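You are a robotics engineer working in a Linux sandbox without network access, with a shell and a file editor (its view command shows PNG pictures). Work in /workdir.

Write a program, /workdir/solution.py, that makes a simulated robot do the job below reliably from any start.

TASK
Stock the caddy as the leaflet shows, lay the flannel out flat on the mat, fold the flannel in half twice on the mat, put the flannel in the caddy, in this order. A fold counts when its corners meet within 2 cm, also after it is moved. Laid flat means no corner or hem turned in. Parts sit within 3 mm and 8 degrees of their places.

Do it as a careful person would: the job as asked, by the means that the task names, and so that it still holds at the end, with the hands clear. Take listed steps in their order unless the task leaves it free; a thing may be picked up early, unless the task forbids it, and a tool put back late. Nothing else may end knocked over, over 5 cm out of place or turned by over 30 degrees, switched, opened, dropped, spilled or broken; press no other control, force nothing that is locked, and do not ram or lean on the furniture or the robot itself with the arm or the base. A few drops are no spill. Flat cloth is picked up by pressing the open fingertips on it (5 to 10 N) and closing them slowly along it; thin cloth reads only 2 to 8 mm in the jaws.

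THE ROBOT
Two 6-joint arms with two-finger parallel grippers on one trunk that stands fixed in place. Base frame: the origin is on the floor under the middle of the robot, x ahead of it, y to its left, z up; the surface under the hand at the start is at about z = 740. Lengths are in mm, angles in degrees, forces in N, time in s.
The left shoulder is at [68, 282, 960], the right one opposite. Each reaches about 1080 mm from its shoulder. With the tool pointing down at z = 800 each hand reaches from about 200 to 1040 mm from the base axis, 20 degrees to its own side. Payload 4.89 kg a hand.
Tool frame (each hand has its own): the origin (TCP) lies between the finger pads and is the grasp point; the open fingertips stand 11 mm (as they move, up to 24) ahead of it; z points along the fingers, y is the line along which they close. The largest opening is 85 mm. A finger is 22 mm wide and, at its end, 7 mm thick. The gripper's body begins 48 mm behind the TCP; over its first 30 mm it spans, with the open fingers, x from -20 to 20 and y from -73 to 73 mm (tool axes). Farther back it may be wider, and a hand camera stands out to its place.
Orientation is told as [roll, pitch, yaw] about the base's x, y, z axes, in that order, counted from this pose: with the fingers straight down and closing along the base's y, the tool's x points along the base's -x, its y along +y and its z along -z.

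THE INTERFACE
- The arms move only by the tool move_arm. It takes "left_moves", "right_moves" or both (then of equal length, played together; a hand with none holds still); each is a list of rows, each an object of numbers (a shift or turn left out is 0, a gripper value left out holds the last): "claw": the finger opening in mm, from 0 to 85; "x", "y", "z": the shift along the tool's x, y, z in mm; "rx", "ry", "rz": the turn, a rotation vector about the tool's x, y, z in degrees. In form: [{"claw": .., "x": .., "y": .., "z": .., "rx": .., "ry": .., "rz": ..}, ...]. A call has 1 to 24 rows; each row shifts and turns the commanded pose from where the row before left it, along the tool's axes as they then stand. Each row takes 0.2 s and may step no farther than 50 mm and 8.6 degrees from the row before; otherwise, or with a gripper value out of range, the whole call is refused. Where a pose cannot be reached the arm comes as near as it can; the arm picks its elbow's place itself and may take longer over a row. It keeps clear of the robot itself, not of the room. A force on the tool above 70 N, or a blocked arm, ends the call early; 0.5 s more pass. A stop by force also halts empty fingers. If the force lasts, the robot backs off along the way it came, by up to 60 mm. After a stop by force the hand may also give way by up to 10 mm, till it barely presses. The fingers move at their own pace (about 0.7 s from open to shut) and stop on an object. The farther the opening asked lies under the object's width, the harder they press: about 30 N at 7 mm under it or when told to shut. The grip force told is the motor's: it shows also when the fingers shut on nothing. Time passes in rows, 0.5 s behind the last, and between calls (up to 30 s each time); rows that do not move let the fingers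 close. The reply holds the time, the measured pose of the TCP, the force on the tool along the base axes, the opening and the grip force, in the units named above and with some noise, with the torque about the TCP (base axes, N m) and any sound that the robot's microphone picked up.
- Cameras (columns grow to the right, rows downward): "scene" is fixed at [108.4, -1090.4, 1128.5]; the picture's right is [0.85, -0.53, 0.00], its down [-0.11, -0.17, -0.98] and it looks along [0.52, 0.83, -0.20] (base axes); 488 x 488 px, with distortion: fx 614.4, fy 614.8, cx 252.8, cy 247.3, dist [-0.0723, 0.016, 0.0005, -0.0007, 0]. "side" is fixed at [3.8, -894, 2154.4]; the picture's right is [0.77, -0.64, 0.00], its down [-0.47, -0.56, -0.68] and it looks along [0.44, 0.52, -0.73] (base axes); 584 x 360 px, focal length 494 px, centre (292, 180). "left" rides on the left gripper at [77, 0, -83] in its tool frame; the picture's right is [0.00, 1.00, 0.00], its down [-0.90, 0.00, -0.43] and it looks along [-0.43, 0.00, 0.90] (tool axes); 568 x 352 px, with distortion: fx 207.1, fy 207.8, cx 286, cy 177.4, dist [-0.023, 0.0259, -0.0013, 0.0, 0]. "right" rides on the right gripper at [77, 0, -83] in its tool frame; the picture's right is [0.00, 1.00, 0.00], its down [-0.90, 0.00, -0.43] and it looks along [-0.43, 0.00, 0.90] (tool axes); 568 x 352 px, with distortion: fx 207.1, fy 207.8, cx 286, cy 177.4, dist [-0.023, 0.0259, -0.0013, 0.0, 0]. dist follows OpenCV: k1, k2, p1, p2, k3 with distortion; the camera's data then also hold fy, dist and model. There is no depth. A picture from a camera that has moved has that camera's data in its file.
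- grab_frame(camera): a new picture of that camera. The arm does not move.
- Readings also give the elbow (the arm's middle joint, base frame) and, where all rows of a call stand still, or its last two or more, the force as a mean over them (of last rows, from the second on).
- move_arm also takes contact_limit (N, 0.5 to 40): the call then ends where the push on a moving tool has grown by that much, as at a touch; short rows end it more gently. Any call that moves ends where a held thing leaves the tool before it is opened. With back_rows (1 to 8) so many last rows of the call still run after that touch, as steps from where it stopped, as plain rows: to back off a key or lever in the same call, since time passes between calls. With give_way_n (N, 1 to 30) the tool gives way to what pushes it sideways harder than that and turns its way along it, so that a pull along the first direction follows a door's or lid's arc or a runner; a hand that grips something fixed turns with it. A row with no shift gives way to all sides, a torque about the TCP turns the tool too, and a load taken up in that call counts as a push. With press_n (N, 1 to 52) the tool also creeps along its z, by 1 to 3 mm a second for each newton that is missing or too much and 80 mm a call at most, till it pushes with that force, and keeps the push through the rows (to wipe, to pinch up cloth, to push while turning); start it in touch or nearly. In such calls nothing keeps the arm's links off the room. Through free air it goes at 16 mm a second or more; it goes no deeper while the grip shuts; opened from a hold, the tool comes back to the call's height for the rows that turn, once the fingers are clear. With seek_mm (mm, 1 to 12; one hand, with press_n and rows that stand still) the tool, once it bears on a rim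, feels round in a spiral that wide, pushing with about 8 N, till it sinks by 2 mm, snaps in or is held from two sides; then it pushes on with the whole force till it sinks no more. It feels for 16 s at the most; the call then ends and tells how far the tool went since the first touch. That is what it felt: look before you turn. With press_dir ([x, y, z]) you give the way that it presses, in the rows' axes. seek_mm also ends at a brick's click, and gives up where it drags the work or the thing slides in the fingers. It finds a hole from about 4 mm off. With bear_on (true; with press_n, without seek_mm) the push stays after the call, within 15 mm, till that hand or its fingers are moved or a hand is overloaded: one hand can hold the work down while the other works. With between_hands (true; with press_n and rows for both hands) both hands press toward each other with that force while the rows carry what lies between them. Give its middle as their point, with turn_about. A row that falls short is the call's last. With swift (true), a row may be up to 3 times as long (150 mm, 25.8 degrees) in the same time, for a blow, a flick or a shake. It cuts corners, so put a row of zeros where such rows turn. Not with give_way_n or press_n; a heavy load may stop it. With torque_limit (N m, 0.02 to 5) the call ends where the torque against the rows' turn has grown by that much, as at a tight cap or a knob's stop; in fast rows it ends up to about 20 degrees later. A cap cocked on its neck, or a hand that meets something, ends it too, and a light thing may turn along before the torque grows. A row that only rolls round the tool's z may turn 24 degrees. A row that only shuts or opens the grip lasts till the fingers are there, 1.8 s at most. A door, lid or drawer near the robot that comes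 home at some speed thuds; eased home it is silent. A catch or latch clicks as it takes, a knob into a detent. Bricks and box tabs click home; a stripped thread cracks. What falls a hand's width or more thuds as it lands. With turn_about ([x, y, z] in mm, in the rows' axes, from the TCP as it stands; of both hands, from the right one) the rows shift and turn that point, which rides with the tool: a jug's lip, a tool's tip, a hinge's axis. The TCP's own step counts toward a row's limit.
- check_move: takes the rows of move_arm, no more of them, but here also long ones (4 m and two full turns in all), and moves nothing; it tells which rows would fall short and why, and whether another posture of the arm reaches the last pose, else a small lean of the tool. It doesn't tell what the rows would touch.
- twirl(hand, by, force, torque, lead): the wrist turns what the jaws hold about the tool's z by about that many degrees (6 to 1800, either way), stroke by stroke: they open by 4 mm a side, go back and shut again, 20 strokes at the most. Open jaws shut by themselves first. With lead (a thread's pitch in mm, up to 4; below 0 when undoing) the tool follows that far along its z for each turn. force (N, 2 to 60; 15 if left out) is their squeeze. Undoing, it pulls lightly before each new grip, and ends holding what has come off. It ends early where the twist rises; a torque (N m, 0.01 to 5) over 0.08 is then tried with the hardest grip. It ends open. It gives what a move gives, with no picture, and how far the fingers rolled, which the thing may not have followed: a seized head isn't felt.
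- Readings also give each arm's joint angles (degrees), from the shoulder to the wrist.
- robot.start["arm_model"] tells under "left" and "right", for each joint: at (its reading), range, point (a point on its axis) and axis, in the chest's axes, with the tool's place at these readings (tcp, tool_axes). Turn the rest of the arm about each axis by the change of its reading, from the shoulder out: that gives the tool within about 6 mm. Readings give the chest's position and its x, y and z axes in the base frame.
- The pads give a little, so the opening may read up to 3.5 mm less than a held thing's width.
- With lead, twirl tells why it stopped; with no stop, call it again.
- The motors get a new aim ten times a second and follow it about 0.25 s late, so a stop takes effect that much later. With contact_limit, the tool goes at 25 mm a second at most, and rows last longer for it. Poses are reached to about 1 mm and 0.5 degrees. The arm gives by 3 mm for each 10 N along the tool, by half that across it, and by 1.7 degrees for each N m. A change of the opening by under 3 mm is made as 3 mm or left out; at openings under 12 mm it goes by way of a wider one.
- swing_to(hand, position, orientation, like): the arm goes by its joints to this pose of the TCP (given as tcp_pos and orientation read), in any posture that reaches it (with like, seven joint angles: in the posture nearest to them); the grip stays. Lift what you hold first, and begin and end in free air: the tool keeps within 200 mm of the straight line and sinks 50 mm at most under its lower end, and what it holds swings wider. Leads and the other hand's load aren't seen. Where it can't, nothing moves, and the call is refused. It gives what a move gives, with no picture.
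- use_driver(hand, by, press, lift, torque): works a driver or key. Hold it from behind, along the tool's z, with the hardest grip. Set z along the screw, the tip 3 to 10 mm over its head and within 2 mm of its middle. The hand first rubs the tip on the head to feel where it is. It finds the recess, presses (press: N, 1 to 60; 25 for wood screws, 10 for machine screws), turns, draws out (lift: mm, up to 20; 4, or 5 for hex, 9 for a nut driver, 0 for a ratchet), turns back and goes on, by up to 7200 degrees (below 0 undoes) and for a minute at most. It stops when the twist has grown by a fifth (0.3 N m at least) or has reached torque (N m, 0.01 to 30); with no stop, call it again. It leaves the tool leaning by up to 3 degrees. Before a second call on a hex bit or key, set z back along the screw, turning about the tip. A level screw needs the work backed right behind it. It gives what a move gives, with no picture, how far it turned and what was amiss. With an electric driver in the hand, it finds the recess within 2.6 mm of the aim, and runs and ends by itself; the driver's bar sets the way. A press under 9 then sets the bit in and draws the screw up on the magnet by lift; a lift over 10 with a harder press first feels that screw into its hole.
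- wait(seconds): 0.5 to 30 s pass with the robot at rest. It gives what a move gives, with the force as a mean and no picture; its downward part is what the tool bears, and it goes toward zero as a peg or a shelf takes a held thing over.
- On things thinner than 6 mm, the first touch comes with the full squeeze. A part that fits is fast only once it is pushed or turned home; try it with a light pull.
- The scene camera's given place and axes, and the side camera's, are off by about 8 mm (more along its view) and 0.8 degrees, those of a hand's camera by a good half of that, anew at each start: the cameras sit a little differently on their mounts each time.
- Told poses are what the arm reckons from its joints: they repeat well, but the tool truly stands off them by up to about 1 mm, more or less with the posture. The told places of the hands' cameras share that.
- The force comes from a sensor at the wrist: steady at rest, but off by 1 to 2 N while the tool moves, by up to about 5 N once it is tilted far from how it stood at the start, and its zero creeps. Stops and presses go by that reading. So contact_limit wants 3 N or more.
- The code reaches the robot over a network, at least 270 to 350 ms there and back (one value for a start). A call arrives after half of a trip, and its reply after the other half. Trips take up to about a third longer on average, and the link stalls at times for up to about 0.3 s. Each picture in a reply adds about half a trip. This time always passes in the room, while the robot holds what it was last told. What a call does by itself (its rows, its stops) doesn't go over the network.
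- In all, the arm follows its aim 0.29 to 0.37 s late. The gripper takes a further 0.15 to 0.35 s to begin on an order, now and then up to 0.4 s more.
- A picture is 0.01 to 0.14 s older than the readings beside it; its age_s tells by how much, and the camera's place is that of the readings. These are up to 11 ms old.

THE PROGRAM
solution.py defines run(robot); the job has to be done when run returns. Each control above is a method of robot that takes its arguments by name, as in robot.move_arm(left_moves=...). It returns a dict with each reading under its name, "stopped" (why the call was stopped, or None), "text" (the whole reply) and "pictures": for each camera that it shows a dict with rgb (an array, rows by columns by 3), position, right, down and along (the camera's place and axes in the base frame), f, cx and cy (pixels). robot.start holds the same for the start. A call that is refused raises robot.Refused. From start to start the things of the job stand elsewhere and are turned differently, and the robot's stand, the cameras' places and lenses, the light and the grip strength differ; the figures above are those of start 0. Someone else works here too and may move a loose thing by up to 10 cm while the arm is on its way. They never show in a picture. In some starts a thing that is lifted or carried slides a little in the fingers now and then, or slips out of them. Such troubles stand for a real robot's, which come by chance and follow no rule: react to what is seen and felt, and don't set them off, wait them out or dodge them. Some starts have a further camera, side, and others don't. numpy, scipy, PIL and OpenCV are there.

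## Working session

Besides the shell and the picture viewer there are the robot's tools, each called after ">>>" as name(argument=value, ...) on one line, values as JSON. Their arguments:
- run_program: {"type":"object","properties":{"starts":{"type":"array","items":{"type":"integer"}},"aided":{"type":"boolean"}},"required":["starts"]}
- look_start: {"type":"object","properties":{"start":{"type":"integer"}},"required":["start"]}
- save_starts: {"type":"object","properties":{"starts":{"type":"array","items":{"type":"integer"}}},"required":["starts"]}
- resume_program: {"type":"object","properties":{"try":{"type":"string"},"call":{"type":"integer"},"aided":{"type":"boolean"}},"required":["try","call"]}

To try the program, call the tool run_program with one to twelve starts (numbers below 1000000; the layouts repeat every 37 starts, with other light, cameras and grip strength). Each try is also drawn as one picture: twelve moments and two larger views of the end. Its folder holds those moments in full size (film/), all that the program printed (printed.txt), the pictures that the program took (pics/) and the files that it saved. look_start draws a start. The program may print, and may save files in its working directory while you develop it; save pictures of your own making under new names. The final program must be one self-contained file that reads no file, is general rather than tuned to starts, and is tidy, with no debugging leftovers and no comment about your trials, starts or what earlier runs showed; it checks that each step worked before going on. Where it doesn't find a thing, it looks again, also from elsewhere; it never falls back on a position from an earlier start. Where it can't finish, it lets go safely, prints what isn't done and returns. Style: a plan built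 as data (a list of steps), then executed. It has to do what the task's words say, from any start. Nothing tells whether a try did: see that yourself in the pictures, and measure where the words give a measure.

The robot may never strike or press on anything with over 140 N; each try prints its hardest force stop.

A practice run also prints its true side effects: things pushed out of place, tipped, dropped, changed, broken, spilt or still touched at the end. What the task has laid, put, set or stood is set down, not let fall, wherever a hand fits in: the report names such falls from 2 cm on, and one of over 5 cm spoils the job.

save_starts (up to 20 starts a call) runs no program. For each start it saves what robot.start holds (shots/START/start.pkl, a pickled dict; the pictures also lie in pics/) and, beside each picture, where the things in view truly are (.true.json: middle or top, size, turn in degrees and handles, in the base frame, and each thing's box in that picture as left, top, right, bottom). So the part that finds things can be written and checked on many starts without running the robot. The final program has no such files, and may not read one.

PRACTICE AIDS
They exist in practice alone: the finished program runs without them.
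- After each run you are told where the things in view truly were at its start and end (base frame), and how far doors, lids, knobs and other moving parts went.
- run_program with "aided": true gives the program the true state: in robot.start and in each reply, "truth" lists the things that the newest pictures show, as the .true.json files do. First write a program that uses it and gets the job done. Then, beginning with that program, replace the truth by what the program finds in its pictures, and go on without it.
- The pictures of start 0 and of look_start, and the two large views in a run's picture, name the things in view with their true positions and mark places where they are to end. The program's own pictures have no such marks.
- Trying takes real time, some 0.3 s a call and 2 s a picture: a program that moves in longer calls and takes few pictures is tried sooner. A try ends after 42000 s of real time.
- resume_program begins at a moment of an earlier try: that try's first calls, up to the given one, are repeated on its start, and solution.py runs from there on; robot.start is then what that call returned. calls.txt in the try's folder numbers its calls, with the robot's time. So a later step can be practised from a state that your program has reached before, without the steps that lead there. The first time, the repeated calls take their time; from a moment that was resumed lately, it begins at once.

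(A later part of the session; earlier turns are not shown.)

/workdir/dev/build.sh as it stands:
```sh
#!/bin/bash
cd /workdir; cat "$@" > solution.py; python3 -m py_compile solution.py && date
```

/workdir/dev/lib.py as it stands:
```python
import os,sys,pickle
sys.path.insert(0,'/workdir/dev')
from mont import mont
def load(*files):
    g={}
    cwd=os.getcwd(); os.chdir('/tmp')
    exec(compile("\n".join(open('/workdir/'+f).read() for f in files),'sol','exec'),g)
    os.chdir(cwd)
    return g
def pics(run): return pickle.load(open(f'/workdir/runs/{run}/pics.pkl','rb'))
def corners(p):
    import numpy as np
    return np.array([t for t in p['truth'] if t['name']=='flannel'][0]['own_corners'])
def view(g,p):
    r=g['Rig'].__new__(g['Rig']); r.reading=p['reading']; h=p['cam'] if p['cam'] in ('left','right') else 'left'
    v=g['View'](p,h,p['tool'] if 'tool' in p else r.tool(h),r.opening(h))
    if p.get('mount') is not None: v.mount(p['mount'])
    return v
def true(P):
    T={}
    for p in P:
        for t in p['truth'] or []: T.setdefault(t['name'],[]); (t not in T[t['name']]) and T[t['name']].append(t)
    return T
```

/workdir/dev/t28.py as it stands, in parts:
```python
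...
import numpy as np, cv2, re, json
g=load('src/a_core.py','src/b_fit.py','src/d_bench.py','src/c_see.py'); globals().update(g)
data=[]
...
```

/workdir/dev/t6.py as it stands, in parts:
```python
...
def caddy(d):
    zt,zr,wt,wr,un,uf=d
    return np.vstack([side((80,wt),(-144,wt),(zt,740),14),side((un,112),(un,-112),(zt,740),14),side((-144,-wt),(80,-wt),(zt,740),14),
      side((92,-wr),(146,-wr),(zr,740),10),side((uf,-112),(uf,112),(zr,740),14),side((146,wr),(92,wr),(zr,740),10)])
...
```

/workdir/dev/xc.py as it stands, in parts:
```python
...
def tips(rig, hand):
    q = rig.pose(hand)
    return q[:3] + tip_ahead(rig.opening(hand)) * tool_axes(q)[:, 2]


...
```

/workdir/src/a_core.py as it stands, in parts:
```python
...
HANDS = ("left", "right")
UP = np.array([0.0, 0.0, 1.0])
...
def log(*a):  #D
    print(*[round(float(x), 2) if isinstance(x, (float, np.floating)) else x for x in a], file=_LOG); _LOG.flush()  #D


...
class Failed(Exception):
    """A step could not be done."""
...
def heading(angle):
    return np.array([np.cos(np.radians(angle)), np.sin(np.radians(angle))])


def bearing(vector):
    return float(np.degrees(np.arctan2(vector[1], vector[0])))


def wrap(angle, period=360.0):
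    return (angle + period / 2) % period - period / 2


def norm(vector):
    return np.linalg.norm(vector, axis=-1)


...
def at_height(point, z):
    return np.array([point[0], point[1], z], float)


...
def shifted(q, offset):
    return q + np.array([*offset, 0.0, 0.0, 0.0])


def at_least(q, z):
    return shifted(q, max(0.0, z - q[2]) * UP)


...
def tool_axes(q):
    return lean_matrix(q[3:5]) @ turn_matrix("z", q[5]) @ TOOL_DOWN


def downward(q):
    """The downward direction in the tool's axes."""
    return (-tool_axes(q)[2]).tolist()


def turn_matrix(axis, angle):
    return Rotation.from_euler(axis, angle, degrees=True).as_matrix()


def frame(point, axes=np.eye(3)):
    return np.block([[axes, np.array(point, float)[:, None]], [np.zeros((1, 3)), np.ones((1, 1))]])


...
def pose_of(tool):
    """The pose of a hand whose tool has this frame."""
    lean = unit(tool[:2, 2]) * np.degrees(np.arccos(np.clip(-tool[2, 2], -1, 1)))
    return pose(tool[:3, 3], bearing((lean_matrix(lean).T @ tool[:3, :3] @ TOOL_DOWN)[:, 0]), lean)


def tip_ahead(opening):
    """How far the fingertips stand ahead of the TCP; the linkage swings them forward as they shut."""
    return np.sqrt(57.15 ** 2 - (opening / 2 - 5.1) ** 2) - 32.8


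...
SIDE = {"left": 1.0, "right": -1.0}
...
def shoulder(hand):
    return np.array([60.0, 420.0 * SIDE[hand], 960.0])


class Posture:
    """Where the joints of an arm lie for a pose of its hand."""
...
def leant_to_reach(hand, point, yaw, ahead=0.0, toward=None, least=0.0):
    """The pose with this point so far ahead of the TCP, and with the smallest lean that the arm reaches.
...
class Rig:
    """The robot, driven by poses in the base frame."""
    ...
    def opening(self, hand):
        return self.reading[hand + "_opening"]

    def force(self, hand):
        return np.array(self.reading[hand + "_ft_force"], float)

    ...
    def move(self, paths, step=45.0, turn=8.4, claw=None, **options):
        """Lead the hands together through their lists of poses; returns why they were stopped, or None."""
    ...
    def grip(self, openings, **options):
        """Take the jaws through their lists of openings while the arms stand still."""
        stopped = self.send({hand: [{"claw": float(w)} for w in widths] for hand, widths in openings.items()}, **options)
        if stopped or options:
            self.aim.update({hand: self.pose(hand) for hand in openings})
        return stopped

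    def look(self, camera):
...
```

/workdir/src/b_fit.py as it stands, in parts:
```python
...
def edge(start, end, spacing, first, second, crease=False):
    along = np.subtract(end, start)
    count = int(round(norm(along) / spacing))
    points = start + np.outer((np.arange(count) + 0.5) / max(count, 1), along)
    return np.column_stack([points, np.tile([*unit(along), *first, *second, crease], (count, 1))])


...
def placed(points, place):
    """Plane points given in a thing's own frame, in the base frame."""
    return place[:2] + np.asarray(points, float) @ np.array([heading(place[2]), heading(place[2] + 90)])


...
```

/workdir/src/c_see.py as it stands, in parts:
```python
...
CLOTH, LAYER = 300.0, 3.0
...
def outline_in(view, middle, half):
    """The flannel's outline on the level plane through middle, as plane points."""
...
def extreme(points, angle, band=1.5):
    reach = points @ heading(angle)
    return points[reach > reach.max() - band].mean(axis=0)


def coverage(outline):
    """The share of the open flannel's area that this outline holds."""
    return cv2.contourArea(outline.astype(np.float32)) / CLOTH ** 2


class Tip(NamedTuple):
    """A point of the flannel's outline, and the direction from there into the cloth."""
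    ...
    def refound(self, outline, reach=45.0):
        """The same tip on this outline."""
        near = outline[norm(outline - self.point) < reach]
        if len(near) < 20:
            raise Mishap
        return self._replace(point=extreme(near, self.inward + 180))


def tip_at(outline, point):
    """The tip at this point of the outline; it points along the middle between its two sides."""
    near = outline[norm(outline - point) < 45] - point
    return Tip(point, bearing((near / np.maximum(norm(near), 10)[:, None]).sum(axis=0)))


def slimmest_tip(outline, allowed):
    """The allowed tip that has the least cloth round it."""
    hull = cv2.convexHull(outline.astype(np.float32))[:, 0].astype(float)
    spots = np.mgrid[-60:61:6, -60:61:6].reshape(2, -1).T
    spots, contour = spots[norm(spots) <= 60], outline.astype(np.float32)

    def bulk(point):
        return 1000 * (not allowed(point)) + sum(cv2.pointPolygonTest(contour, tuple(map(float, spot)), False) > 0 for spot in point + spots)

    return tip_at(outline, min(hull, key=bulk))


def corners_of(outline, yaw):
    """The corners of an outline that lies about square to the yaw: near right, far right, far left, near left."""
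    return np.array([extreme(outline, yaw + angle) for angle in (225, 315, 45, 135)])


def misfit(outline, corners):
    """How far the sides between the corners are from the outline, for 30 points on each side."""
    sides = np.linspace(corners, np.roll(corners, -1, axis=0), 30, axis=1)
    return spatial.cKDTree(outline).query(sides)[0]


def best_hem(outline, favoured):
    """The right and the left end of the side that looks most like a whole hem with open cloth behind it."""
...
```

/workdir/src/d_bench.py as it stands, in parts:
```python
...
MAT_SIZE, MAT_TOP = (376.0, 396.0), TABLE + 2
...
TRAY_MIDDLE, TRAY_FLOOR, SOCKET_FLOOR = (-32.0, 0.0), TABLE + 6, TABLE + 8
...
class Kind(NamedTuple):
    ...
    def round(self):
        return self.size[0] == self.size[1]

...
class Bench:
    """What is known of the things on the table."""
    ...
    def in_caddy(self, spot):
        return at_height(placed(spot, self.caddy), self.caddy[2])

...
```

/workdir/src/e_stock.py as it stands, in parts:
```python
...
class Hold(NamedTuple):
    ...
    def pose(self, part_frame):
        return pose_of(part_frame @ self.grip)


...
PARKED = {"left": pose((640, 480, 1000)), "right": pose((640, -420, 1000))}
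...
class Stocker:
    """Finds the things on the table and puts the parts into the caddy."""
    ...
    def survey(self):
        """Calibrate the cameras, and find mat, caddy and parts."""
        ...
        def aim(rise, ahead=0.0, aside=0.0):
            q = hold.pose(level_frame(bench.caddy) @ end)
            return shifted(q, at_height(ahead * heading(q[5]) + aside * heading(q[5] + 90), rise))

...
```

```bash
cd /workdir; python3 - <<'E'
import re
s=open('src/c_see.py').read()
a=s.index('def slimmest_tip'); b=s.index('def corners_of')
s=s[:a]+'''def sharpest_tip(outline, allowed):
    """The allowed tip that has the least cloth round it."""
    contour, spots = outline.astype(np.float32), np.mgrid[-20:21:2, -20:21:2].reshape(2, -1).T
    spots = spots[norm(spots) <= 20]

    def bulk(point):
        return 1000 * (not allowed(point)) + sum(cv2.pointPolygonTest(contour, tuple(map(float, spot)), False) > 0 for spot in point + spots)

    return tip_at(outline, min(cv2.convexHull(contour)[:, 0].astype(float), key=bulk))


'''+s[b:]
open('src/c_see.py','w').write(s)
E
cat > src/f_fold.py <<'E'


# ---------------------------------------------------------------- handling the flannel

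FINGERTIPS = tip_ahead(0.0)
STRADDLE, BITE, PINCH_FORCE = 50.0, 18.0, 5.0
HOME = np.array([30.0, 30.0]) - np.array(MAT_SIZE) / 2
HANG, THROW, SWING, STIFFNESS = 287.0, 230.0, 96.0, 0.75
CLEAR = pose((600, -120, 950), 20)


class Hem(NamedTuple):
    """One of the two hems that run from the mat's near right corner: its direction, and the direction into the cloth."""
    along: float
    inward: float

    @property
    def sense(self):
        return int(np.sign(self.inward - self.along))


NEAR_HEM, RIGHT_HEM = Hem(90.0, 0.0), Hem(0.0, 90.0)


class Folder:
    """Spreads the flannel, folds it and puts it away."""

    def __init__(self, rig, bench):
        self.rig, self.bench = rig, bench
        self.reversed = dict.fromkeys(HANDS, 0.0)

    @property
    def yaw(self):
        return self.bench.mat[2]

    def on_mat(self, spot, rise=0.0):
        return at_height(placed(spot, self.bench.mat), MAT_TOP + rise)

    def over_mat(self, point):
        return (np.abs(turn_matrix("z", -self.yaw)[:2, :2] @ (point - self.bench.mat[:2])) < np.array(MAT_SIZE) / 2 + 5).all()

    def fingertips(self, hand):
        q = self.rig.aim[hand]
        return q[:3] + FINGERTIPS * tool_axes(q)[:, 2]

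    def span(self):
        return norm(self.fingertips("left") - self.fingertips("right"))

    def holds(self, hand):
        return 0.6 < self.rig.opening(hand) < 20

    def go(self, paths, **options):
        """Move the hands, and make sure that they get there."""
        stopped = self.rig.move(paths, **options)
        if stopped or any(norm((self.rig.aim[hand] - path[-1])[:3]) > 15 for hand, path in paths.items()):
            log("SHORT", stopped)  #D
            raise Mishap

    def carry(self, paths, **options):
        """Move the hands, and make sure that they still hold the flannel."""
        self.go(paths, **options)
        if not all(map(self.holds, paths)):
            log("LOST")  #D
            raise Mishap

    def outline(self, hand, spot, half):
        return outline_in(self.rig.look(hand), at_height(spot, MAT_TOP + LAYER), half)

    def overview(self, hands=HANDS):
        """The flannel's outline, seen from high above the mat; of the hands only these move."""
        goals = {"left": leant_to_reach("left", self.on_mat((-25, -15), 345), 0.0), "right": CLEAR}
        self.go({hand: [at_least(self.rig.aim[hand], 880), goals[hand]] for hand in hands}, claw={"left": 85})
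        log("OVERVIEW")  #D
        return self.outline("left", self.bench.mat, 300)

    # -- taking hold and letting go

    def take(self, tips, bite=BITE, least=0.0, yaws=None):
        """Look closely at each hand's tip, set a fingertip on either side of it and pinch it up."""
        rig, yaws = self.rig, {"left": 0.0, "right": 45.0, **(yaws or {})}

        def over(hand, tip, rise):
            point = at_height(tip.point + bite * heading(tip.inward), MAT_TOP + 4)
            toward = tip.inward + 180 * (heading(tip.inward) @ (point - shoulder(hand))[:2] < 0)
            yaw = yaws[hand] + wrap(tip.inward - yaws[hand], 180)
            return shifted(leant_to_reach(hand, point, yaw, tip_ahead(STRADDLE), toward, least), rise * UP)

        self.go({hand: [at_least(rig.aim[hand], 880), over(hand, tip, 130), over(hand, tip, 75)] for hand, tip in tips.items()},
                claw=dict.fromkeys(tips, STRADDLE))
        for hand, tip in tips.items():
            old = tip  #D
            tip = tip.refound(self.outline(hand, tip.point, 90))
            log("PINCH", hand, old.point, tip.point, tip.inward, norm(over(hand, tip, 0)[3:5]))  #D
            rig.move({hand: [over(hand, tip, rise) for rise in (45, 15, 0)]})
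            rig.grip({hand: STRADDLE * np.array([1, 1, 1, 0.6, 0.3, 0, 0])}, press_n=PINCH_FORCE, press_dir=downward(rig.aim[hand]))
            rig.look(hand)  #D
            self.reversed[hand] = 180.0 * (abs(wrap(tip.inward - rig.aim[hand][5])) > 90)
            self.carry({hand: [shifted(rig.aim[hand], 12 * UP)]})

    def take_hem(self, hem, outline, bite=BITE, least=0.0, yaws=None):
        corners = corners_of(outline, self.yaw)
        along = bearing(corners[hem.sense] - corners[0])
        self.take({"right": Tip(corners[0], along + 45 * hem.sense), "left": Tip(corners[hem.sense], along + 135 * hem.sense)}, bite, least, yaws)

    def let_go(self, hands):
        """Press the pinched corners on the ground and open the fingers on them, which draws the pinch out again."""
        rig = self.rig
        rig.grip({hand: [0, 0, 0, 0, 18, 18, 32, 32, 42, 42, STRADDLE] for hand in hands}, press_n=4.0)
        rig.move({hand: [shifted(rig.aim[hand], 70 * UP)] for hand in hands}, step=35)
        for hand in hands: rig.look(hand)  #D

    def put_down(self):
        """Bring down on the mat whatever the hands still hold, and open them."""
        rig, span = self.rig, np.clip(self.span(), 150, 270)
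        if any(map(self.holds, HANDS)):
            stations = [self.holding(NEAR_HEM, span, 140, 250), self.holding(NEAR_HEM, span, 60, 20)]
            rig.move({hand: [at_least(rig.aim[hand], 880)] + [poses[hand] for poses in stations] for hand in HANDS}, step=35)
        rig.grip({hand: [STRADDLE] for hand in HANDS})

    # -- holding it with both hands

    def held(self, hand, point, inward, least=0.0):
        """The pose in which the hand holds its tip at this point, with the cloth toward inward."""
        return leant_to_reach(hand, point, wrap(inward - self.reversed[hand]), FINGERTIPS, least=least)

    def stretched(self, middle, along, span, splay, leans=(0.0, 0.0)):
        """The poses in which the hands hold the ends of a line; the tips are turned off that line by splay."""
        half = at_height(span / 2 * heading(along), 0)
        return {"left": self.held("left", middle + half, along + 180 - splay, leans[0]), "right": self.held("right", middle - half, along + splay, leans[1])}

    def holding(self, hem, span, ahead, rise, leans=(0.0, 0.0), splay=45.0):
        """The poses in which the hands hold the hem, so far ahead of its place at the mat's edge."""
        middle = self.on_mat(HOME + ahead * heading(hem.inward) + span / 2 * heading(hem.along), rise)
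        return self.stretched(middle, self.yaw + hem.along, span, splay * hem.sense, leans)

    def follow(self, stations, **options):
        self.carry({hand: [poses[hand] for poses in stations] for hand in HANDS}, **options)

    def stretch(self, hem, poses, span, most):
        """Widen the span until the cloth between the hands is just taut; poses(span) tells where the hands are."""
        rig, along, pulls = self.rig, at_height(heading(self.yaw + hem.along), 0), []
        for span in np.arange(span, max(span + 1, most), 6.0):
            self.follow([poses(span)] * 3)
            pulls.append((rig.force("right") - rig.force("left")) @ along / 2)
            if pulls[-1] - pulls[0] > 1.0:
                break
        log("STRETCH", span, np.round(np.array(pulls) - pulls[0], 1).tolist())  #D
        return span - max(pulls[-1] - pulls[0] - 0.8, 0) / STIFFNESS

    def lay(self, hem, hang=HANG, splay=45.0, stops=(0.0,)):
        """Lift the held edge, pull it taut, swing the flannel out over the mat and draw it back down."""
        span, height = self.span() - 10, hang + 25
        leans = np.array([norm(q[3:5]) for q in self.holding(hem, span + 30, THROW, height, splay=splay).values()])

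        def poses(span, ahead=THROW, rise=height, share=1.0):
            return self.holding(hem, span, ahead, rise, share * leans, splay)

        self.follow([poses(span, 60, 150, 0.3), poses(span)], step=35)
        span = self.stretch(hem, poses, span, min(span + 70, 310 if hem == RIGHT_HEM else 430))
        self.rig.look("scene")  #D
        log("LAY", hem.along, span, leans)  #D
        self.follow([poses(span)] * 2 + [poses(span, THROW - SWING), poses(span), poses(span, THROW - 8, height - 46),
                                         poses(span, THROW - 110, 0.55 * hang, 0.6), poses(span, stops[0] + 45, 45, 0)]
                    + [poses(span, ahead, 8, 0) for ahead in stops], step=49.5)

    # -- spreading

    def draw_out(self, tip):
        """Lift the flannel by this tip and draw it across the mat; returns its tail, which comes to lie by the right hand."""
        def along_diagonal(ahead, rise):
            return self.held("left", self.on_mat(HOME + (0, 15) + ahead * heading(45), rise), self.yaw + 225)

        self.take({"left": tip}, bite=15.0)
        self.carry({"left": [shifted(self.rig.aim["left"], 150 * UP)] + [along_diagonal(-35, 435)] * 5}, step=40)
        self.rig.look("scene")  #D
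        self.carry({"left": [along_diagonal(15, 385), along_diagonal(250, 170), along_diagonal(385, 25)]}, step=35)
        self.go({"right": [pose(self.on_mat(HOME, 210), 45.0)]}, claw={"right": STRADDLE})
        outline = self.outline("right", self.on_mat(HOME + 60), 170)
        return tip_at(outline, extreme(outline, self.yaw + 225))

    def open_up(self, outline):
        """Get the heaped flannel by two neighbouring corners and lay it out."""
        tip = sharpest_tip(outline, self.over_mat)
        for _ in range(3):
            tip = self.draw_out(tip)
            log("TAIL", tip.point, tip.inward, norm(tip.point - self.fingertips("left")[:2]))  #D
            if norm(tip.point - self.fingertips("left")[:2]) > 325:
                break
            self.put_down_left()
        else:
            raise Mishap
        self.take({"right": tip})
        for _ in range(2):
            self.lay(NEAR_HEM, hang=240.0, splay=0.0, stops=(-40.0, -15.0, 10.0))
            self.let_go(["left"])
            outline = self.overview(["left"])
            self.take({"left": tip_at(outline, extreme(outline, self.yaw - 20))})
            log("SPAN", self.span())  #D
            if self.span() < 315:
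                break
        self.lay(RIGHT_HEM)
        self.let_go(HANDS)

    def put_down_left(self):
        self.rig.grip({"left": [STRADDLE]})
        self.go({"left": [shifted(self.rig.aim["left"], 80 * UP)], "right": [CLEAR]})

    def slide(self, outline, ends, hem):
        """Press on the flannel's middle and move it so that the side between these ends comes to be this hem."""
        rig, pivot = self.rig, outline.mean(axis=0)
        turn = wrap(self.yaw + hem.inward + 90 - bearing(ends[1] - ends[0]))
        goal = self.on_mat(HOME - 8 * heading(hem.inward) + 142 * heading(hem.along))[:2] + turn_matrix("z", turn)[:2, :2] @ (pivot - ends.mean(axis=0))
        log("SLIDE", turn, pivot, goal)  #D
        if abs(turn) < 15 and norm(goal - pivot) < 30:
            return outline

        def pressing(point, yaw, rise=0.0):
            return pose(at_height(point, MAT_TOP + 6 + tip_ahead(85) + rise), yaw)

        centre = self.on_mat((0, 15))
        self.go({"left": [pressing(pivot, -turn / 2, rise) for rise in (100, 20, 0)]})
        rig.move({"left": [pressing(pivot, -turn / 2)] * 5 + [pressing(centre, -turn / 2), pressing(centre, turn / 2), pressing(goal, turn / 2)]}, step=25, press_n=4.0)
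        return self.overview()

    def lay_again(self, outline, favoured):
        """Take the half open flannel by its best hem and lay it out; returns the hem as which that was laid."""
        ends = best_hem(outline, favoured)
        hem = min((NEAR_HEM, RIGHT_HEM), key=lambda hem: abs(wrap(self.yaw + hem.inward + 90 - bearing(ends[1] - ends[0]))))
        self.take_hem(hem, self.slide(outline, ends, hem))
        self.lay(hem)
        self.let_go(HANDS)
        return hem

    def is_flat(self, outline):
        corners = corners_of(outline, self.yaw)
        sides, stray = norm(corners - np.roll(corners, -1, axis=0)), misfit(outline, corners).max()
        log("FLAT?", coverage(outline), sides, stray)  #D
        return np.abs(sides - CLOTH).max() < 18 and stray < 14

    def spread(self):
        hem = RIGHT_HEM
        for _ in range(8):
            try:
                outline = self.overview()
                if self.is_flat(outline):
                    return outline
                if self.rig.reading["t"] > LIMIT: raise Failed  #D
                if coverage(outline) < 0.6:
                    hem = RIGHT_HEM
                    self.open_up(outline)
                else:
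                    hem = self.lay_again(outline, self.yaw + hem.inward + 180)
            except Mishap:
                where()  #D
                self.put_down()
        raise Failed("the flannel would not lie flat")

    # -- folding

    def fold(self, hem, outline, bite, least):
        """Lift the flannel by the hem, lay its lower half down backward and bring the upper half back over it."""
        rig, inset, leans = self.rig, bite / np.sqrt(2), (least, least)
        self.take_hem(hem, outline, bite, least, {"left": self.yaw + hem.along + 135 * hem.sense})
        span = self.span() - 10

        def poses(span, ahead=-10.0, rise=HANG + 25):
            return self.holding(hem, span, ahead, rise, leans)

        self.follow([poses(span, 25, 150), poses(span)], step=30)
        span = self.stretch(hem, poses, span, span + 40)
        rig.look("scene")  #D
        self.follow([poses(span, ahead, rise) for ahead, rise in ((-10, HANG + 10), (45, HANG - 30), (160, 160), (95, 115), (70, 75))], step=25)
        guesses = {hand: Tip(self.on_mat(HOME + 12 * heading(hem.inward) + along * heading(hem.along))[:2], self.yaw + hem.along + splay * hem.sense)
                   for hand, along, splay in (("right", -inset, 45), ("left", span + inset, 135))}
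        right, left = (tip.refound(self.outline(hand, tip.point, 110), 60).point for hand, tip in guesses.items())
        log("GOALS", right, left, right - guesses["right"].point, left - guesses["left"].point, span, norm(right - left))  #D
        along = bearing(left - right)

        def landing(ahead, rise):
            middle = (right + left) / 2 + (inset + ahead) * heading(along + 90 * hem.sense)
            return self.stretched(at_height(middle, MAT_TOP + rise), along, span, 45 * hem.sense, leans)

        self.follow([landing(20, 45), landing(0, 12)], step=15)
        for hand in HANDS: rig.look(hand)  #D
        self.let_go(HANDS)
        outline = self.overview()
        corners = corners_of(outline, self.yaw)  #D
        log("FOLDED", norm(corners - np.roll(corners, -1, axis=0)), misfit(outline, corners).max())  #D
        return outline

    def stow(self, outline):
        rig, bench = self.rig, self.bench
        self.go({"left": [PARKED["left"]]})
        self.take({"right": Tip(corners_of(outline, self.yaw)[0], self.yaw + 45)}, bite=28.0)

        def over_tray(ahead, rise):
            return self.held("right", at_height(bench.in_caddy(TRAY_MIDDLE + ahead * heading(45)), TRAY_FLOOR + rise), bench.caddy[2] + 45)

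        self.carry({"right": [shifted(rig.aim["right"], (25, 25, 100)), shifted(rig.aim["right"], (35, 35, 240))] + [over_tray(110, 250)] * 4}, step=25)
        rig.look("scene")  #D
        self.carry({"right": [over_tray(110, 190), over_tray(40, 130), over_tray(-45, 55), over_tray(-72, 16)]}, step=20)
        self.let_go(["right"])
        rig.move({"right": [pose(at_height(bench.in_caddy(TRAY_MIDDLE), 950))]}, claw={"right": 85})
        log("STOWED")  #D
        rig.look("right")
E
cat > dev/exp7.py <<'E'


LIMIT = 250


def where():
    import traceback
    log("MISHAP", " < ".join(f"{f.name}:{f.lineno}" for f in traceback.extract_tb(__import__("sys").exc_info()[2])))


def run(robot):
    rig, bench = Rig(robot), Bench()
    stocker, folder = Stocker(rig, bench), Folder(rig, bench)
    bench.search = lambda *a: None
    try:
        stocker.survey()
        log("STATE", dict(mounts={k: v.tolist() for k, v in rig.mounts.items()}, mat=list(map(float, bench.mat)), caddy=list(map(float, bench.caddy)), eyes={k: v.tolist() for k, v in rig.eyes.items()}))
        outline = folder.spread()
        if rig.reading["t"] < LIMIT:
            outline = folder.fold(RIGHT_HEM, outline, 18.0, 0.0)
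            outline = folder.fold(NEAR_HEM, outline, 24.0, 14.0)
            folder.stow(outline)
    except (Mishap, Failed):
        where()
        rig.look("scene")
    finally:
        pickle.dump(_PICS, open("pics.pkl", "wb"))
E
cat src/e_stock.py | sed -n 1,110p; grep -n "def placed" -A6 src/*.py; grep -n "def in_caddy" -A4 src/*.py
```

```text
# ---------------------------------------------------------------- planning grasps

JAW_PLAY, RELEASE_PLAY = 12.0, 4.0
TILTS = (0, 8, 16, 24, 32, 45, 58, 90)
REGRASP_SPOT = (-50.0, 0.0)


class Hold(NamedTuple):
    """How a hand holds a part: the tool's frame in the part's frame, and the width between the pads."""
    hand: str
    grip: np.ndarray
    width: float

    def pose(self, part_frame):
        return pose_of(part_frame @ self.grip)


class Goal(NamedTuple):
    """Where a part is to be set down: a spot of the caddy, the level of its foot, its stance and the rim it has to pass."""
    spot: tuple
    level: float
    stance: int
    rim: float

    def place(self, bench):
        return bench.in_caddy(self.spot) + [0, 0, -90 * (self.stance > 0)]


@lru_cache
def hand_points(width, play):
    """Points on the outside of the gripper and its camera, in the tool's frame."""
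    tip, inner = tip_ahead(width), (width + play) / 2
    profile = ((0, 7, 11), (6, 10, 7), (11, 13.5, 7), (20, 7, 11), (25, 13.5, 7), (38, 15, 14), (48, 22, 14))
    points = [(x, y, tip - back) for back, thick, half in profile for x in (-half, 0, half) for y in (inner, inner + thick)]
    points += [(x, y, z) for x in (-20, 0, 20) for y in np.linspace(0, 52 + inner / 2, 6) for z in (-48, -78)]
    points += [(x, y, -110) for x, y in 45 * heading(np.arange(0, 181, 30)).T]
    points += [(84 + x, y, -90 + z) for x, z in 26 * heading(np.arange(0, 360, 45)).T for y in (0, 20)]
    return np.vstack([points, np.array(points) * [1, -1, 1]])


def clearance(points, blocks):
    return min([points[:, 2].min() - TABLE] + [np.maximum(block.gap(points), points[:, 2] - block.top).min() for block in blocks])


def grips(kind):
    """The ways to grip a part, apart from its symmetry: merit, the tool's frame in the part's, width."""
    for tilt, sign, side in itertools.product(TILTS, (1, -1), range(2 - kind.round)):
        for depth in ((19.0, 14.0, 9.0) if tilt < 90 else (kind.size[2] / 2,)) * (tilt > 0 or sign > 0):
            axes, width = turn_matrix("z", 90 * side) @ lean_matrix((sign * tilt, 0)) @ TOOL_DOWN, kind.size[1 - side]
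            past_axis = 6.0 * (kind.round or tilt == 90) * at_height(axes[:2, 2], 0)
            tips = (kind.size[2] / 2 - depth) * UP + past_axis
            yield 0.6 * min(depth, 19), frame(tips - tip_ahead(width) * axes[:, 2], axes), width


def symmetries(kind):
    """The turns after which a part looks the same, but for the pot's label."""
    flips = (0,) if kind is POT else (0, 180)
    spins = np.arange(0, 360, 10 if kind.round else 180)
    return [frame(np.zeros(3), turn_matrix("z", spin) @ turn_matrix("x", flip)) for flip in flips for spin in spins]


def pose_merit(hand, tool, width, play, blocks):
    """How good it is to have the tool there; minus infinity if it cannot be."""
    if abs(tool[2, 1]) > 0.05 or tool[2, 2] > -0.5:
        return -np.inf
    q = pose_of(tool)
    postures = [Posture(hand, shifted(q, rise * UP)) for rise in (0, 100)]
    if abs(q[5]) > 135 or postures[0].wrist[0] > 950 or not all(posture.fine(12) for posture in postures):
        return -np.inf
    room, tilt = clearance(np.vstack([carried(tool, hand_points(width, play)), postures[0].underside()]), blocks), norm(q[3:5])
    if room < -1.5:
        return -np.inf
    return 3 * min(room, 6) + 0.2 * min(room, 20) - 15 * (room < 0) - abs(q[5]) / 45 - 0.1 * tilt - (tilt / 18) ** 2


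def plan_carry(bench, part, goal):
    """The best hold that suits both the part's place and the goal, and the part's frame at the goal in the caddy's frame."""
    blocks = bench.blocks(part) + [Block(bench.caddy, CADDY_SIZE, TRAY_FLOOR), Block(bench.mat, MAT_SIZE, MAT_TOP)]
    end, turns = part.kind.frame(goal.place(bench), goal.level, goal.stance), symmetries(part.kind)
    label_turned = (1 - np.eye(len(turns))) * 12 * (part.kind is POT and part.stance == 0)
    best = (-np.inf, None)
    for (bonus, grip, width), hand in itertools.product(grips(part.kind), HANDS[::-1]):
        puts = [bonus + pose_merit(hand, end @ turn @ grip, width, RELEASE_PLAY, blocks) for turn in turns]
        if max(puts) + 22 > best[0]:
            merits = np.add.outer([pose_merit(hand, part.frame @ turn @ grip, width, JAW_PLAY, blocks) for turn in turns], puts) - label_turned
            if merits.max() > best[0]:
                pick, put = (turns[k] for k in np.unravel_index(merits.argmax(), merits.shape))
                best = (merits.max(), (Hold(hand, pick @ grip, width), np.linalg.inv(level_frame(bench.caddy)) @ end @ put @ pick.T))
    return best[1]


def plan_route(bench, part):
    """The next goal of a part, with its plan: the seat, or else the tray, from where a new hold brings it further."""
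    goals = [Goal(part.seat, part.kind.seat_level, 0, PIN_TOP if part.kind is DRUM else RACK_TOP),
             Goal(REGRASP_SPOT, TRAY_FLOOR, 0, TRAY_FLOOR)]
    if part.stance:
        goals.append(Goal(REGRASP_SPOT, TRAY_FLOOR, part.stance, TRAY_FLOOR))
    for goal in goals:
        plan = plan_carry(bench, part, goal)
        if plan:
            return goal, *plan
    raise Failed(f"no hold brings the {part.kind.name} to its seat")


def cruise_height(bench, part, hold, start, end):
    """The least height of the TCP at which hand and part pass clear of everything between the two poses."""
    points = np.vstack([hand_points(hold.width, 0.0), carried(np.linalg.inv(hold.grip), part.kind.shape()[:, :3])])
    way = [start + share * (end - start) for share in np.linspace(0, 1, 25)]
src/b_fit.py:43:def placed(points, place):
src/b_fit.py-44-    """Plane points given in a thing's own frame, in the base frame."""
src/b_fit.py-45-    return place[:2] + np.asarray(points, float) @ np.array([heading(place[2]), heading(place[2] + 90)])
src/b_fit.py-46-
src/b_fit.py-47-
src/b_fit.py-48-class Block(NamedTuple):
src/b_fit.py-49-    """The room that a thing takes up: an upright box, grown sideways by the rounding."""
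src/d_bench.py:177:    def in_caddy(self, spot):
src/d_bench.py-178-        return at_height(placed(spot, self.caddy), self.caddy[2])
src/d_bench.py-179-
src/d_bench.py-180-    def level(self, points):
src/d_bench.py-181-        """The height of the surface under the points."""
```

```bash
cd /workdir/dev; cat > mock.py <<'E'
# kinematic dry run of the cloth motions
from lib import *
import numpy as np, traceback
g=load('src/a_core.py','src/b_fit.py','src/d_bench.py','src/c_see.py','src/e_stock.py','src/f_fold.py'); globals().update(g)
g['log']=lambda *a: None
def balls(hand,q,opening):
    p=Posture(hand,q); A=tool_axes(q); out=[]
    def seg(a,b,r,n=8): out.extend([(*x,r) for x in np.linspace(a,b,n)])
    normal=at_height(heading(p.azimuth+90),0)*SIDE[hand]
    seg(shoulder(hand)-138*normal,p.elbow-138*normal,58,14); seg(p.elbow-138*normal,p.elbow,60,4); seg(p.elbow,p.forearm_end,45,14)
    seg(p.forearm_end+30*normal,p.inner_wrist,45,5); seg(p.inner_wrist,p.wrist,45,5); seg(p.wrist-30*A[:,2],q[:3]-100*A[:,2],44,6)
    seg(q[:3]+A@[84,-15,-90],q[:3]+A@[84,15,-90],26,2)
    for s in (1,-1): seg(q[:3]+A@[0,s*(opening/2+3),15],q[:3]+A@[0,s*(opening/4+32),-62],17,5)
    return np.array(out)
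class MockRig(Rig):
    def __init__(s):
        s.q={'left':pose((695,324,985)),'right':pose((628,-202,984))}; s.o=dict(left=85.,right=85.); s.aim=dict(s.q); s.reading={'t':0}; s.stats={}
    def pose(s,hand,tool=None): return s.q[hand]
    def opening(s,h): return max(s.o[h],2.5)
    def force(s,h): return np.zeros(3)
    def look(s,c): return None
    def send(s,rows,**o):
        where='<'.join(f.name for f in traceback.extract_stack()[::-1] if f.filename=='sol' and f.name not in('move','go','carry','follow','grip'))
        n=len(list(rows.values())[0]); assert n<=24
        for k in range(n):
            for h,R in rows.items():
                r=R[k]; d=np.array([r.get(a,0) for a in 'xyz']); w=np.array([r.get(a,0) for a in('rx','ry','rz')])
                assert norm(d)<=50 and norm(w)<=8.6,(where,d,w)
                A=tool_axes(s.q[h]); q=pose_of(frame(s.q[h][:3]+A@d,A@Rotation.from_rotvec(w,degrees=True).as_matrix()))
                q[5]+=360*np.round((s.q[h][5]-q[5])/360); s.q[h]=q; s.o[h]=r.get('claw',s.o[h])
            a,b=(balls(h,s.q[h],s.o[h]) for h in HANDS)
            gap=(norm(a[:,None,:3]-b[:,:3])-a[:,None,3]-b[:,3]).min()
            P=[Posture(h,s.q[h]) for h in HANDS]
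            st=s.stats.setdefault(where,[1e9,1e9,0,1e9,0,0]); st[0]=min(st[0],gap); st[1]=min(st[1],*[p.spare for p in P]); st[2]=max(st[2],*[abs(p.roll) for p in P]); st[3]=min(st[3],*[p.regular for p in P]); st[4]=max(st[4],*[norm(s.q[h][3:5]) for h in HANDS]); st[5]+=1
        s.reading['t']+=0.2*n+0.9
def poly(pts):
    pts=np.array(pts,float); return np.vstack([np.linspace(a,b,int(norm(a-b))) for a,b in zip(pts,np.roll(pts,-1,0))])
class B: pass
def bench(cx,cy):
    b=B(); b.caddy=np.array([cx,cy,0.]); b.mat=np.array([cx+20,cy+345,0.]); b.in_caddy=lambda s: at_height(placed(s,b.caddy),0); return b
def show(rig):
    for k,v in rig.stats.items():
        if v[0]<60 or v[1]<3 or v[2]>165 or v[3]<0.35 or '-v' in sys.argv: print('  ',k,'gap %d spare %d roll %d reg %.2f lean %d rows %d'%tuple(v))
E
cat > t29.py <<'E'
from mock import *
for cx,cy in ((763,-140),(763,60),(813,-140),(813,60)):
    rig=MockRig(); b=bench(cx,cy); F=Folder(rig,b); H=b.mat[:2]+HOME; state={}
    F.outline=lambda hand,spot,half: state['o'](hand)
    sq=poly(H-13+np.array([[0,0],[300,0],[300,300],[0,300]]))
    def shape(hand):
        names=[f.name for f in traceback.extract_stack()]
        if 'draw_out' in names and 'take' not in names or (hand=='right' and 'open_up' in names): return poly(H+np.array([[0,15],[90,30],[280,280],[20,110]]))
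        if 'draw_out' in names: return heap
        if 'open_up' in names: return poly(H+np.array([[0,-10],[215,200],[0,410]]))
        return state['shape']
    state['o']=shape
    heap=poly(b.mat[:2]+np.array([[40,130],[-20,90],[-80,-60],[20,-40]]))
    print(cx,cy); state['shape']=sq
    F.overview(); F.open_up(heap); t=rig.reading['t']; F.overview()
    for turn in (0,90,180,270):
        c=corners_of(sq,turn)[[0,3]]; g['best_hem']=lambda o,f:c
        F.lay_again(sq,0); F.overview()
    t2=rig.reading['t']
    F.fold(RIGHT_HEM,sq,18.,0.)
    state['shape']=h=poly(H+[-13,12]+np.array([[0,0],[300,0],[300,150],[0,150]])); F.fold(NEAR_HEM,h,24.,14.)
    state['shape']=h=poly(H+[12,-13]+np.array([[0,0],[150,0],[150,150],[0,150]])); F.stow(h)
    print(t,(t2-t)/4,rig.reading['t']-t2); show(rig)
E
python3 t29.py
```

```text
763 -140
92.89999999999998 47.77500000000002 109.60000000000036
   overview gap 89 spare -1 roll 53 reg 1.00 lean 8 rows 45
   draw_out<open_up gap 39 spare 81 roll 69 reg 1.00 lean 0 rows 43
   take<take_hem<lay_again gap 83 spare -5 roll 47 reg 1.00 lean 2 rows 126
   take<take_hem<fold gap 43 spare -5 roll 150 reg 0.99 lean 14 rows 74
   fold gap 31 spare 12 roll 151 reg 0.99 lean 22 rows 70
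   stretch<fold gap 31 spare 11 roll 151 reg 1.00 lean 22 rows 42
   overview<fold gap 56 spare 6 roll 150 reg 1.00 lean 14 rows 26
763 60
94.29999999999998 48.97500000000003 110.40000000000038
   overview gap 36 spare 20 roll 72 reg 1.00 lean 0 rows 55
   lay<open_up gap 2 spare 10 roll 68 reg 0.99 lean 46 rows 63
   stretch<lay<open_up gap 0 spare 10 roll 68 reg 0.99 lean 45 rows 60
   let_go<open_up gap 40 spare 27 roll 54 reg 1.00 lean 0 rows 26
   lay<lay_again gap 2 spare 10 roll 72 reg 0.99 lean 46 rows 116
   stretch<lay<lay_again gap 0 spare 10 roll 64 reg 0.99 lean 46 rows 120
   let_go<lay_again gap 40 spare 27 roll 72 reg 1.00 lean 0 rows 52
   take<take_hem<fold gap 43 spare 39 roll 138 reg 0.98 lean 14 rows 76
   fold gap 16 spare 11 roll 138 reg 0.98 lean 22 rows 70
   stretch<fold gap 43 spare 11 roll 138 reg 1.00 lean 14 rows 42
   let_go<fold gap 52 spare 45 roll 138 reg 1.00 lean 14 rows 26
   overview<fold gap 46 spare 39 roll 138 reg 1.00 lean 14 rows 28
   stow gap 95 spare -68 roll 26 reg 1.00 lean 16 rows 49
813 -140
92.89999999999998 47.575 110.0000000000004
   overview gap 53 spare 6 roll 52 reg 1.00 lean 20 rows 46
   draw_out<open_up gap 33 spare 31 roll 67 reg 1.00 lean 0 rows 43
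   lay<open_up gap 54 spare 13 roll 82 reg 1.00 lean 24 rows 59
   stretch<lay<open_up gap 56 spare 12 roll 82 reg 1.00 lean 22 rows 60
   let_go<open_up gap 54 spare 11 roll 74 reg 1.00 lean 20 rows 26
   take<take_hem<lay_again gap 59 spare 1 roll 47 reg 0.99 lean 14 rows 126
   lay<lay_again gap 54 spare 10 roll 52 reg 0.99 lean 24 rows 108
   stretch<lay<lay_again gap 56 spare 10 roll 50 reg 1.00 lean 24 rows 120
   let_go<lay_again gap 54 spare 10 roll 52 reg 1.00 lean 20 rows 52
   take<take_hem<fold gap 43 spare 1 roll 149 reg 0.99 lean 14 rows 75
   fold gap 11 spare 12 roll 150 reg 0.99 lean 31 rows 70
   stretch<fold gap 11 spare 10 roll 150 reg 1.00 lean 31 rows 42
   overview<fold gap 56 spare 6 roll 149 reg 1.00 lean 16 rows 27
813 60
95.1 49.075000000000024 110.40000000000038
   overview gap 63 spare 1 roll 70 reg 1.00 lean 6 rows 55
   draw_out<open_up gap 144 spare -6 roll 50 reg 1.00 lean 0 rows 48
   take<open_up gap 108 spare -6 roll 52 reg 1.00 lean 4 rows 35
   lay<open_up gap 34 spare 13 roll 69 reg 0.99 lean 57 rows 66
   stretch<lay<open_up gap 31 spare 10 roll 69 reg 0.99 lean 57 rows 60
   let_go<open_up gap 55 spare 7 roll 57 reg 1.00 lean 6 rows 26
   take<take_hem<lay_again gap 58 spare 0 roll 65 reg 1.00 lean 0 rows 136
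   lay<lay_again gap 34 spare 13 roll 70 reg 0.99 lean 57 rows 118
   stretch<lay<lay_again gap 31 spare 10 roll 64 reg 0.99 lean 57 rows 120
   let_go<lay_again gap 55 spare 7 roll 70 reg 1.00 lean 6 rows 52
   take<take_hem<fold gap 43 spare 0 roll 138 reg 0.98 lean 14 rows 76
   fold gap 24 spare 10 roll 138 reg 0.98 lean 29 rows 69
   stretch<fold gap 42 spare 11 roll 138 reg 1.00 lean 19 rows 42
   let_go<fold gap 45 spare 6 roll 138 reg 1.00 lean 14 rows 26
   overview<fold gap 54 spare 0 roll 138 reg 1.00 lean 14 rows 28
   stow gap 116 spare -81 roll 24 reg 1.00 lean 24 rows 50
   take<stow gap 133 spare 0 roll 19 reg 1.00 lean 3 rows 23
```

```bash
cd /workdir/dev; cat > t30.py <<'E'
from mock import *
names=['up']*14+['el']*4+['fore']*14+['w1']*5+['w2']*5+['body']*6+['cam']*2+['fing']*10
for cx,cy in ((763,-140),(763,-40),(763,60),(813,-140),(813,-40),(813,60)):
    rig=MockRig(); b=bench(cx,cy); F=Folder(rig,b); F.reversed['left']=180.
    for ahead,rise in((230,312),(120,160),(0,8)):
      out=[]
      for lr in (0,30,45,60):
        p=F.holding(RIGHT_HEM,274,ahead,rise,(0,lr))
        a,c=(balls(h,p[h],2) for h in HANDS); D=norm(a[:,None,:3]-c[:,:3])-a[:,None,3]-c[:,3]; i,j=np.unravel_index(D.argmin(),D.shape)
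        out.append(f"{norm(p['right'][3:5]):.0f}:{D.min():.0f} {names[i]}-{names[j]}")
      print(cx,cy,ahead,'|'.join(out))
E
python3 t30.py; grep -c . /dev/null; grep -h "calibration" ../runs/018_start{5,13}/log.txt | cut -c1-200
```

```text
763 -140 230 12:79 el-w1|30:76 el-w2|45:73 el-body|60:84 el-body
763 -140 120 0:80 el-w1|30:100 el-w2|45:124 el-w2|60:160 el-body
763 -140 0 0:82 w1-w2|30:147 el-body|45:182 el-w2|60:194 cam-fing
763 -40 230 26:34 el-w1|30:35 el-w2|45:37 el-body|60:47 el-body
763 -40 120 0:54 fore-w2|30:76 el-body|45:106 el-body|60:154 el-w2
763 -40 0 0:86 w1-w2|30:128 el-body|45:175 el-body|60:198 cam-fing
763 60 230 46:5 el-w2|46:5 el-w2|47:5 el-w2|60:13 el-w2
763 60 120 16:50 el-w1|30:52 el-body|45:80 el-body|60:129 up-body
763 60 0 0:64 fore-body|30:116 el-body|45:166 el-body|60:198 cam-fing
813 -140 230 18:82 w1-body|30:97 el-w1|45:104 el-w2|60:110 el-body
813 -140 120 0:53 w1-w2|30:116 el-w2|45:129 el-w2|60:155 el-body
813 -140 0 0:48 w1-body|30:148 w1-body|45:173 cam-fing|60:175 cam-fing
813 -40 230 34:59 el-w1|34:59 el-w1|45:65 el-w2|60:73 el-w2
813 -40 120 6:66 el-w1|30:76 el-w2|45:90 el-w2|60:123 el-w2
813 -40 0 0:69 w1-w2|30:115 el-body|45:146 el-body|60:189 el-w2
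813 60 230 58:40 el-w2|58:40 el-w2|57:39 el-w2|60:41 el-w2
813 60 120 22:37 el-w1|30:44 el-w2|45:54 el-body|60:92 el-w2
813 60 0 0:60 fore-body|30:81 el-body|45:116 el-body|60:170 el-w2
0
calibration 0.89 [3.65, 0.78, 5.23, -0.35, -0.41, -0.07, -1.32, 1.01, -3.34, -0.08, 0.17, 0.05, 781.97, 304.66, -0.05, 761.92, -39.69, -0.14]
calibration 0.89 [-0.16, 0.18, 10.36, -0.0, 0.06, 0.23, -1.53, -1.96, -3.87, -0.06, -0.07, -0.28, 832.23, 255.14, -0.04, 812.12, -89.13, -0.08]
```

```bash
cd /workdir/dev; sed -i 's/for lr in (0,30,45,60)/for lr in (0,15,30,45)/; s/(0,lr))/(lr,0))/; s/for ahead,rise in((230,312),(120,160),(0,8))/for ahead,rise in((230,312),(134,312),(120,160))/' t30.py; python3 t30.py
```

```text
763 -140 230 12:79 el-w1|12:59 w1-body|12:6 w1-body|12:-27 w1-body
763 -140 134 0:53 w1-w2|0:27 w1-body|0:-12 w1-body|0:-25 w1-body
763 -140 120 0:80 el-w1|0:29 w1-body|0:-9 w1-body|0:-21 w1-body
763 -40 230 26:34 el-w1|26:81 el-w1|26:27 w1-body|26:-23 w1-body
763 -40 134 12:77 el-w1|12:59 w1-body|12:5 w1-body|12:-28 w1-body
763 -40 120 0:54 fore-w2|0:22 w1-body|0:-26 w1-body|0:-49 w1-body
763 60 230 46:5 el-w2|46:65 el-body|46:60 w1-body|46:-3 w1-body
763 60 134 28:33 el-w1|28:81 el-w1|28:32 w1-body|28:-20 w1-body
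763 60 120 16:50 el-w1|16:64 w1-body|16:4 w1-body|16:-41 w1-body
813 -140 230 18:82 w1-body|18:78 w1-body|18:21 w1-body|18:-16 w1-body
813 -140 134 4:31 w1-body|4:34 w1-body|4:-1 w1-body|4:-20 w1-body
813 -140 120 0:53 w1-w2|0:28 w1-body|0:-11 w1-body|0:-24 w1-body
813 -40 230 34:59 el-w1|34:71 el-w1|34:47 w1-body|34:-7 w1-body
813 -40 134 18:82 w1-body|18:77 w1-body|18:21 w1-body|18:-17 w1-body
813 -40 120 6:66 el-w1|6:41 w1-body|6:-9 w1-body|6:-38 w1-body
813 60 230 58:40 el-w2|58:54 el-body|58:85 w1-body|58:21 w1-body
813 60 134 34:58 el-w1|34:70 el-w1|34:46 w1-body|34:-7 w1-body
813 60 120 22:37 el-w1|22:82 w1-body|22:19 w1-body|22:-28 w1-body
```

```bash
cd /workdir; python3 - <<'E'
s=open('src/f_fold.py').read()
s=s.replace('''            point = at_height(tip.point + bite * heading(tip.inward), MAT_TOP + 4)
''','''            point = at_height(tip.point + bite * heading(tip.inward), MAT_TOP + 4 + rise)
''').replace('''            return shifted(leant_to_reach(hand, point, yaw, tip_ahead(STRADDLE), toward, least), rise * UP)''','''            return leant_to_reach(hand, point, yaw, tip_ahead(STRADDLE), toward, least)''')
s=s.replace('''        """The poses in which the hands hold the ends of a line; the tips are turned off that line by splay."""
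        half = at_height(span / 2 * heading(along), 0)
        return {"left": self.held("left", middle + half, along + 180 - splay, leans[0]), "right": self.held("right", middle - half, along + splay, leans[1])}
''','''        """The poses in which the hands hold the ends of a line; the tips are turned off that line by splay."""
        half = at_height(span / 2 * heading(along), 0)

        def poses(left, right):
            return {"left": self.held("left", middle + half, along + 180 - splay, left), "right": self.held("right", middle - half, along + splay, right)}

        left, right = tilts(poses(*leans))
        if abs(along) < 45:  # The left arm reaches over the right hand, which has to pass between its wrist and its elbow.
            right = max(right, left + 14 * min(1.0, (middle[2] - MAT_TOP) / 100))
            left = max(left, right - 32)
        return poses(left, right)
''')
s=s.replace('''        leans = np.array([norm(q[3:5]) for q in self.holding(hem, span + 30, THROW, height, splay=splay).values()])''','''        leans = tilts(self.holding(hem, span + 20, THROW, height, splay=splay))''')
s=s.replace('''class Folder:''','''def tilts(poses):
    return np.array([norm(poses[hand][3:5]) for hand in HANDS])


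class Folder:''')
s=s.replace('''        self.carry({"right": [shifted(rig.aim["right"], (25, 25, 100)), shifted(rig.aim["right"], (35, 35, 240))] + [over_tray(110, 250)] * 4}, step=25)''','''        lift = [self.held("right", self.fingertips("right") + way, self.yaw + 45) for way in ((25, 25, 100), (35, 35, 240))]
        self.carry({"right": lift + [over_tray(110, 250)] * 4}, step=25)''')
s=s.replace('''[pose(self.on_mat(HOME, 210), 45.0)]''','''[leant_to_reach("right", self.on_mat(HOME - 10, 190), 45.0)]''')
open('src/f_fold.py','w').write(s)
E
cd dev; python3 t29.py | grep -vE "gap ([4-9][0-9]|[0-9]{3}) spare ([0-9]|-[0-5] )"
```

```text
763 -140
92.89999999999999 47.675000000000026 109.60000000000036
   draw_out<open_up gap 39 spare 81 roll 69 reg 1.00 lean 0 rows 43
763 60
94.29999999999998 48.87500000000002 110.40000000000038
   overview gap 36 spare 20 roll 72 reg 1.00 lean 1 rows 55
   lay<open_up gap 31 spare 10 roll 68 reg 0.99 lean 46 rows 63
   stretch<lay<open_up gap 31 spare 10 roll 68 reg 0.99 lean 46 rows 60
   lay<lay_again gap 32 spare 10 roll 72 reg 0.99 lean 46 rows 114
   stretch<lay<lay_again gap 32 spare 10 roll 64 reg 0.99 lean 46 rows 120
   fold gap 16 spare 11 roll 138 reg 0.98 lean 24 rows 70
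813 -140
93.09999999999998 47.57500000000002 110.0000000000004
   draw_out<open_up gap 33 spare 31 roll 67 reg 1.00 lean 0 rows 43
813 60
94.69999999999999 48.97500000000004 110.40000000000038
   fold gap 24 spare 10 roll 138 reg 0.98 lean 31 rows 69
```

```bash
cd /workdir; python3 - <<'E'
import json,glob
for s in range(27):
    T=json.load(open(glob.glob(f'shots/{s}/pics/*scene.true.json')[0]))['things']
    c=[t for t in T if t['name']=='polishing caddy'][0]['centre']; print(s,int(c[0]),int(c[1]),end=' | ')
E
dev/build.sh src/a_core.py src/b_fit.py src/d_bench.py src/c_see.py src/e_stock.py src/f_fold.py dev/exp7.py; python3 -c "import ast;ast.parse(open('solution.py').read())"
```

```text
0 763 -40 | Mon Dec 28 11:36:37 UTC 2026Traceback (most recent call last):
  File "<stdin>", line 4, in <module>
IndexError: list index out of range
```

```bash
cd /workdir; python3 - <<'E'
import json,glob
for s in range(27):
    T=[t for f in glob.glob(f'shots/{s}/pics/*.true.json') for t in json.load(open(f))['things']]
    c=[t for t in T if t['name']=='mat'][0]['top']; print(s,int(c[0])-20,int(c[1])-345,end=' | ')
E
```

```text
0 763 -40 | 1 813 -40 | 2 763 -40 | 3 763 -140 | 4 763 -40 | Traceback (most recent call last):
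  File "<stdin>", line 4, in <module>
IndexError: list index out of range
```

```bash
cd /workdir; python3 - <<'E'
import json,glob
for s in range(27):
    T=[t for f in glob.glob(f'shots/{s}/pics/*.true.json') for t in json.load(open(f))['things']]
    c=[t['centre'][:2] for t in T if t['name']=='polishing caddy']+[[t['top'][0]-20,t['top'][1]-345] for t in T if t['name']=='mat']; print(s,*map(int,c[0] if c else []),end=' | ')
E
```

```text
0 763 -40 | 1 813 -40 | 2 763 -40 | 3 763 -140 | 4 763 -40 | 5 763 -40 | 6 763 10 | 7 763 10 | 8 813 60 | 9 763 -140 | 10 763 -40 | 11 763 -140 | 12 763 -140 | 13 813 -90 | 14 763 60 | 15 813 60 | 16 763 -140 | 17 763 10 | 18 763 -90 | 19 763 -140 | 20 763 -140 | 21 763 60 | 22 763 10 | 23 763 -40 | 24 813 10 | 25 813 -90 | 26 763 -140 | 
```

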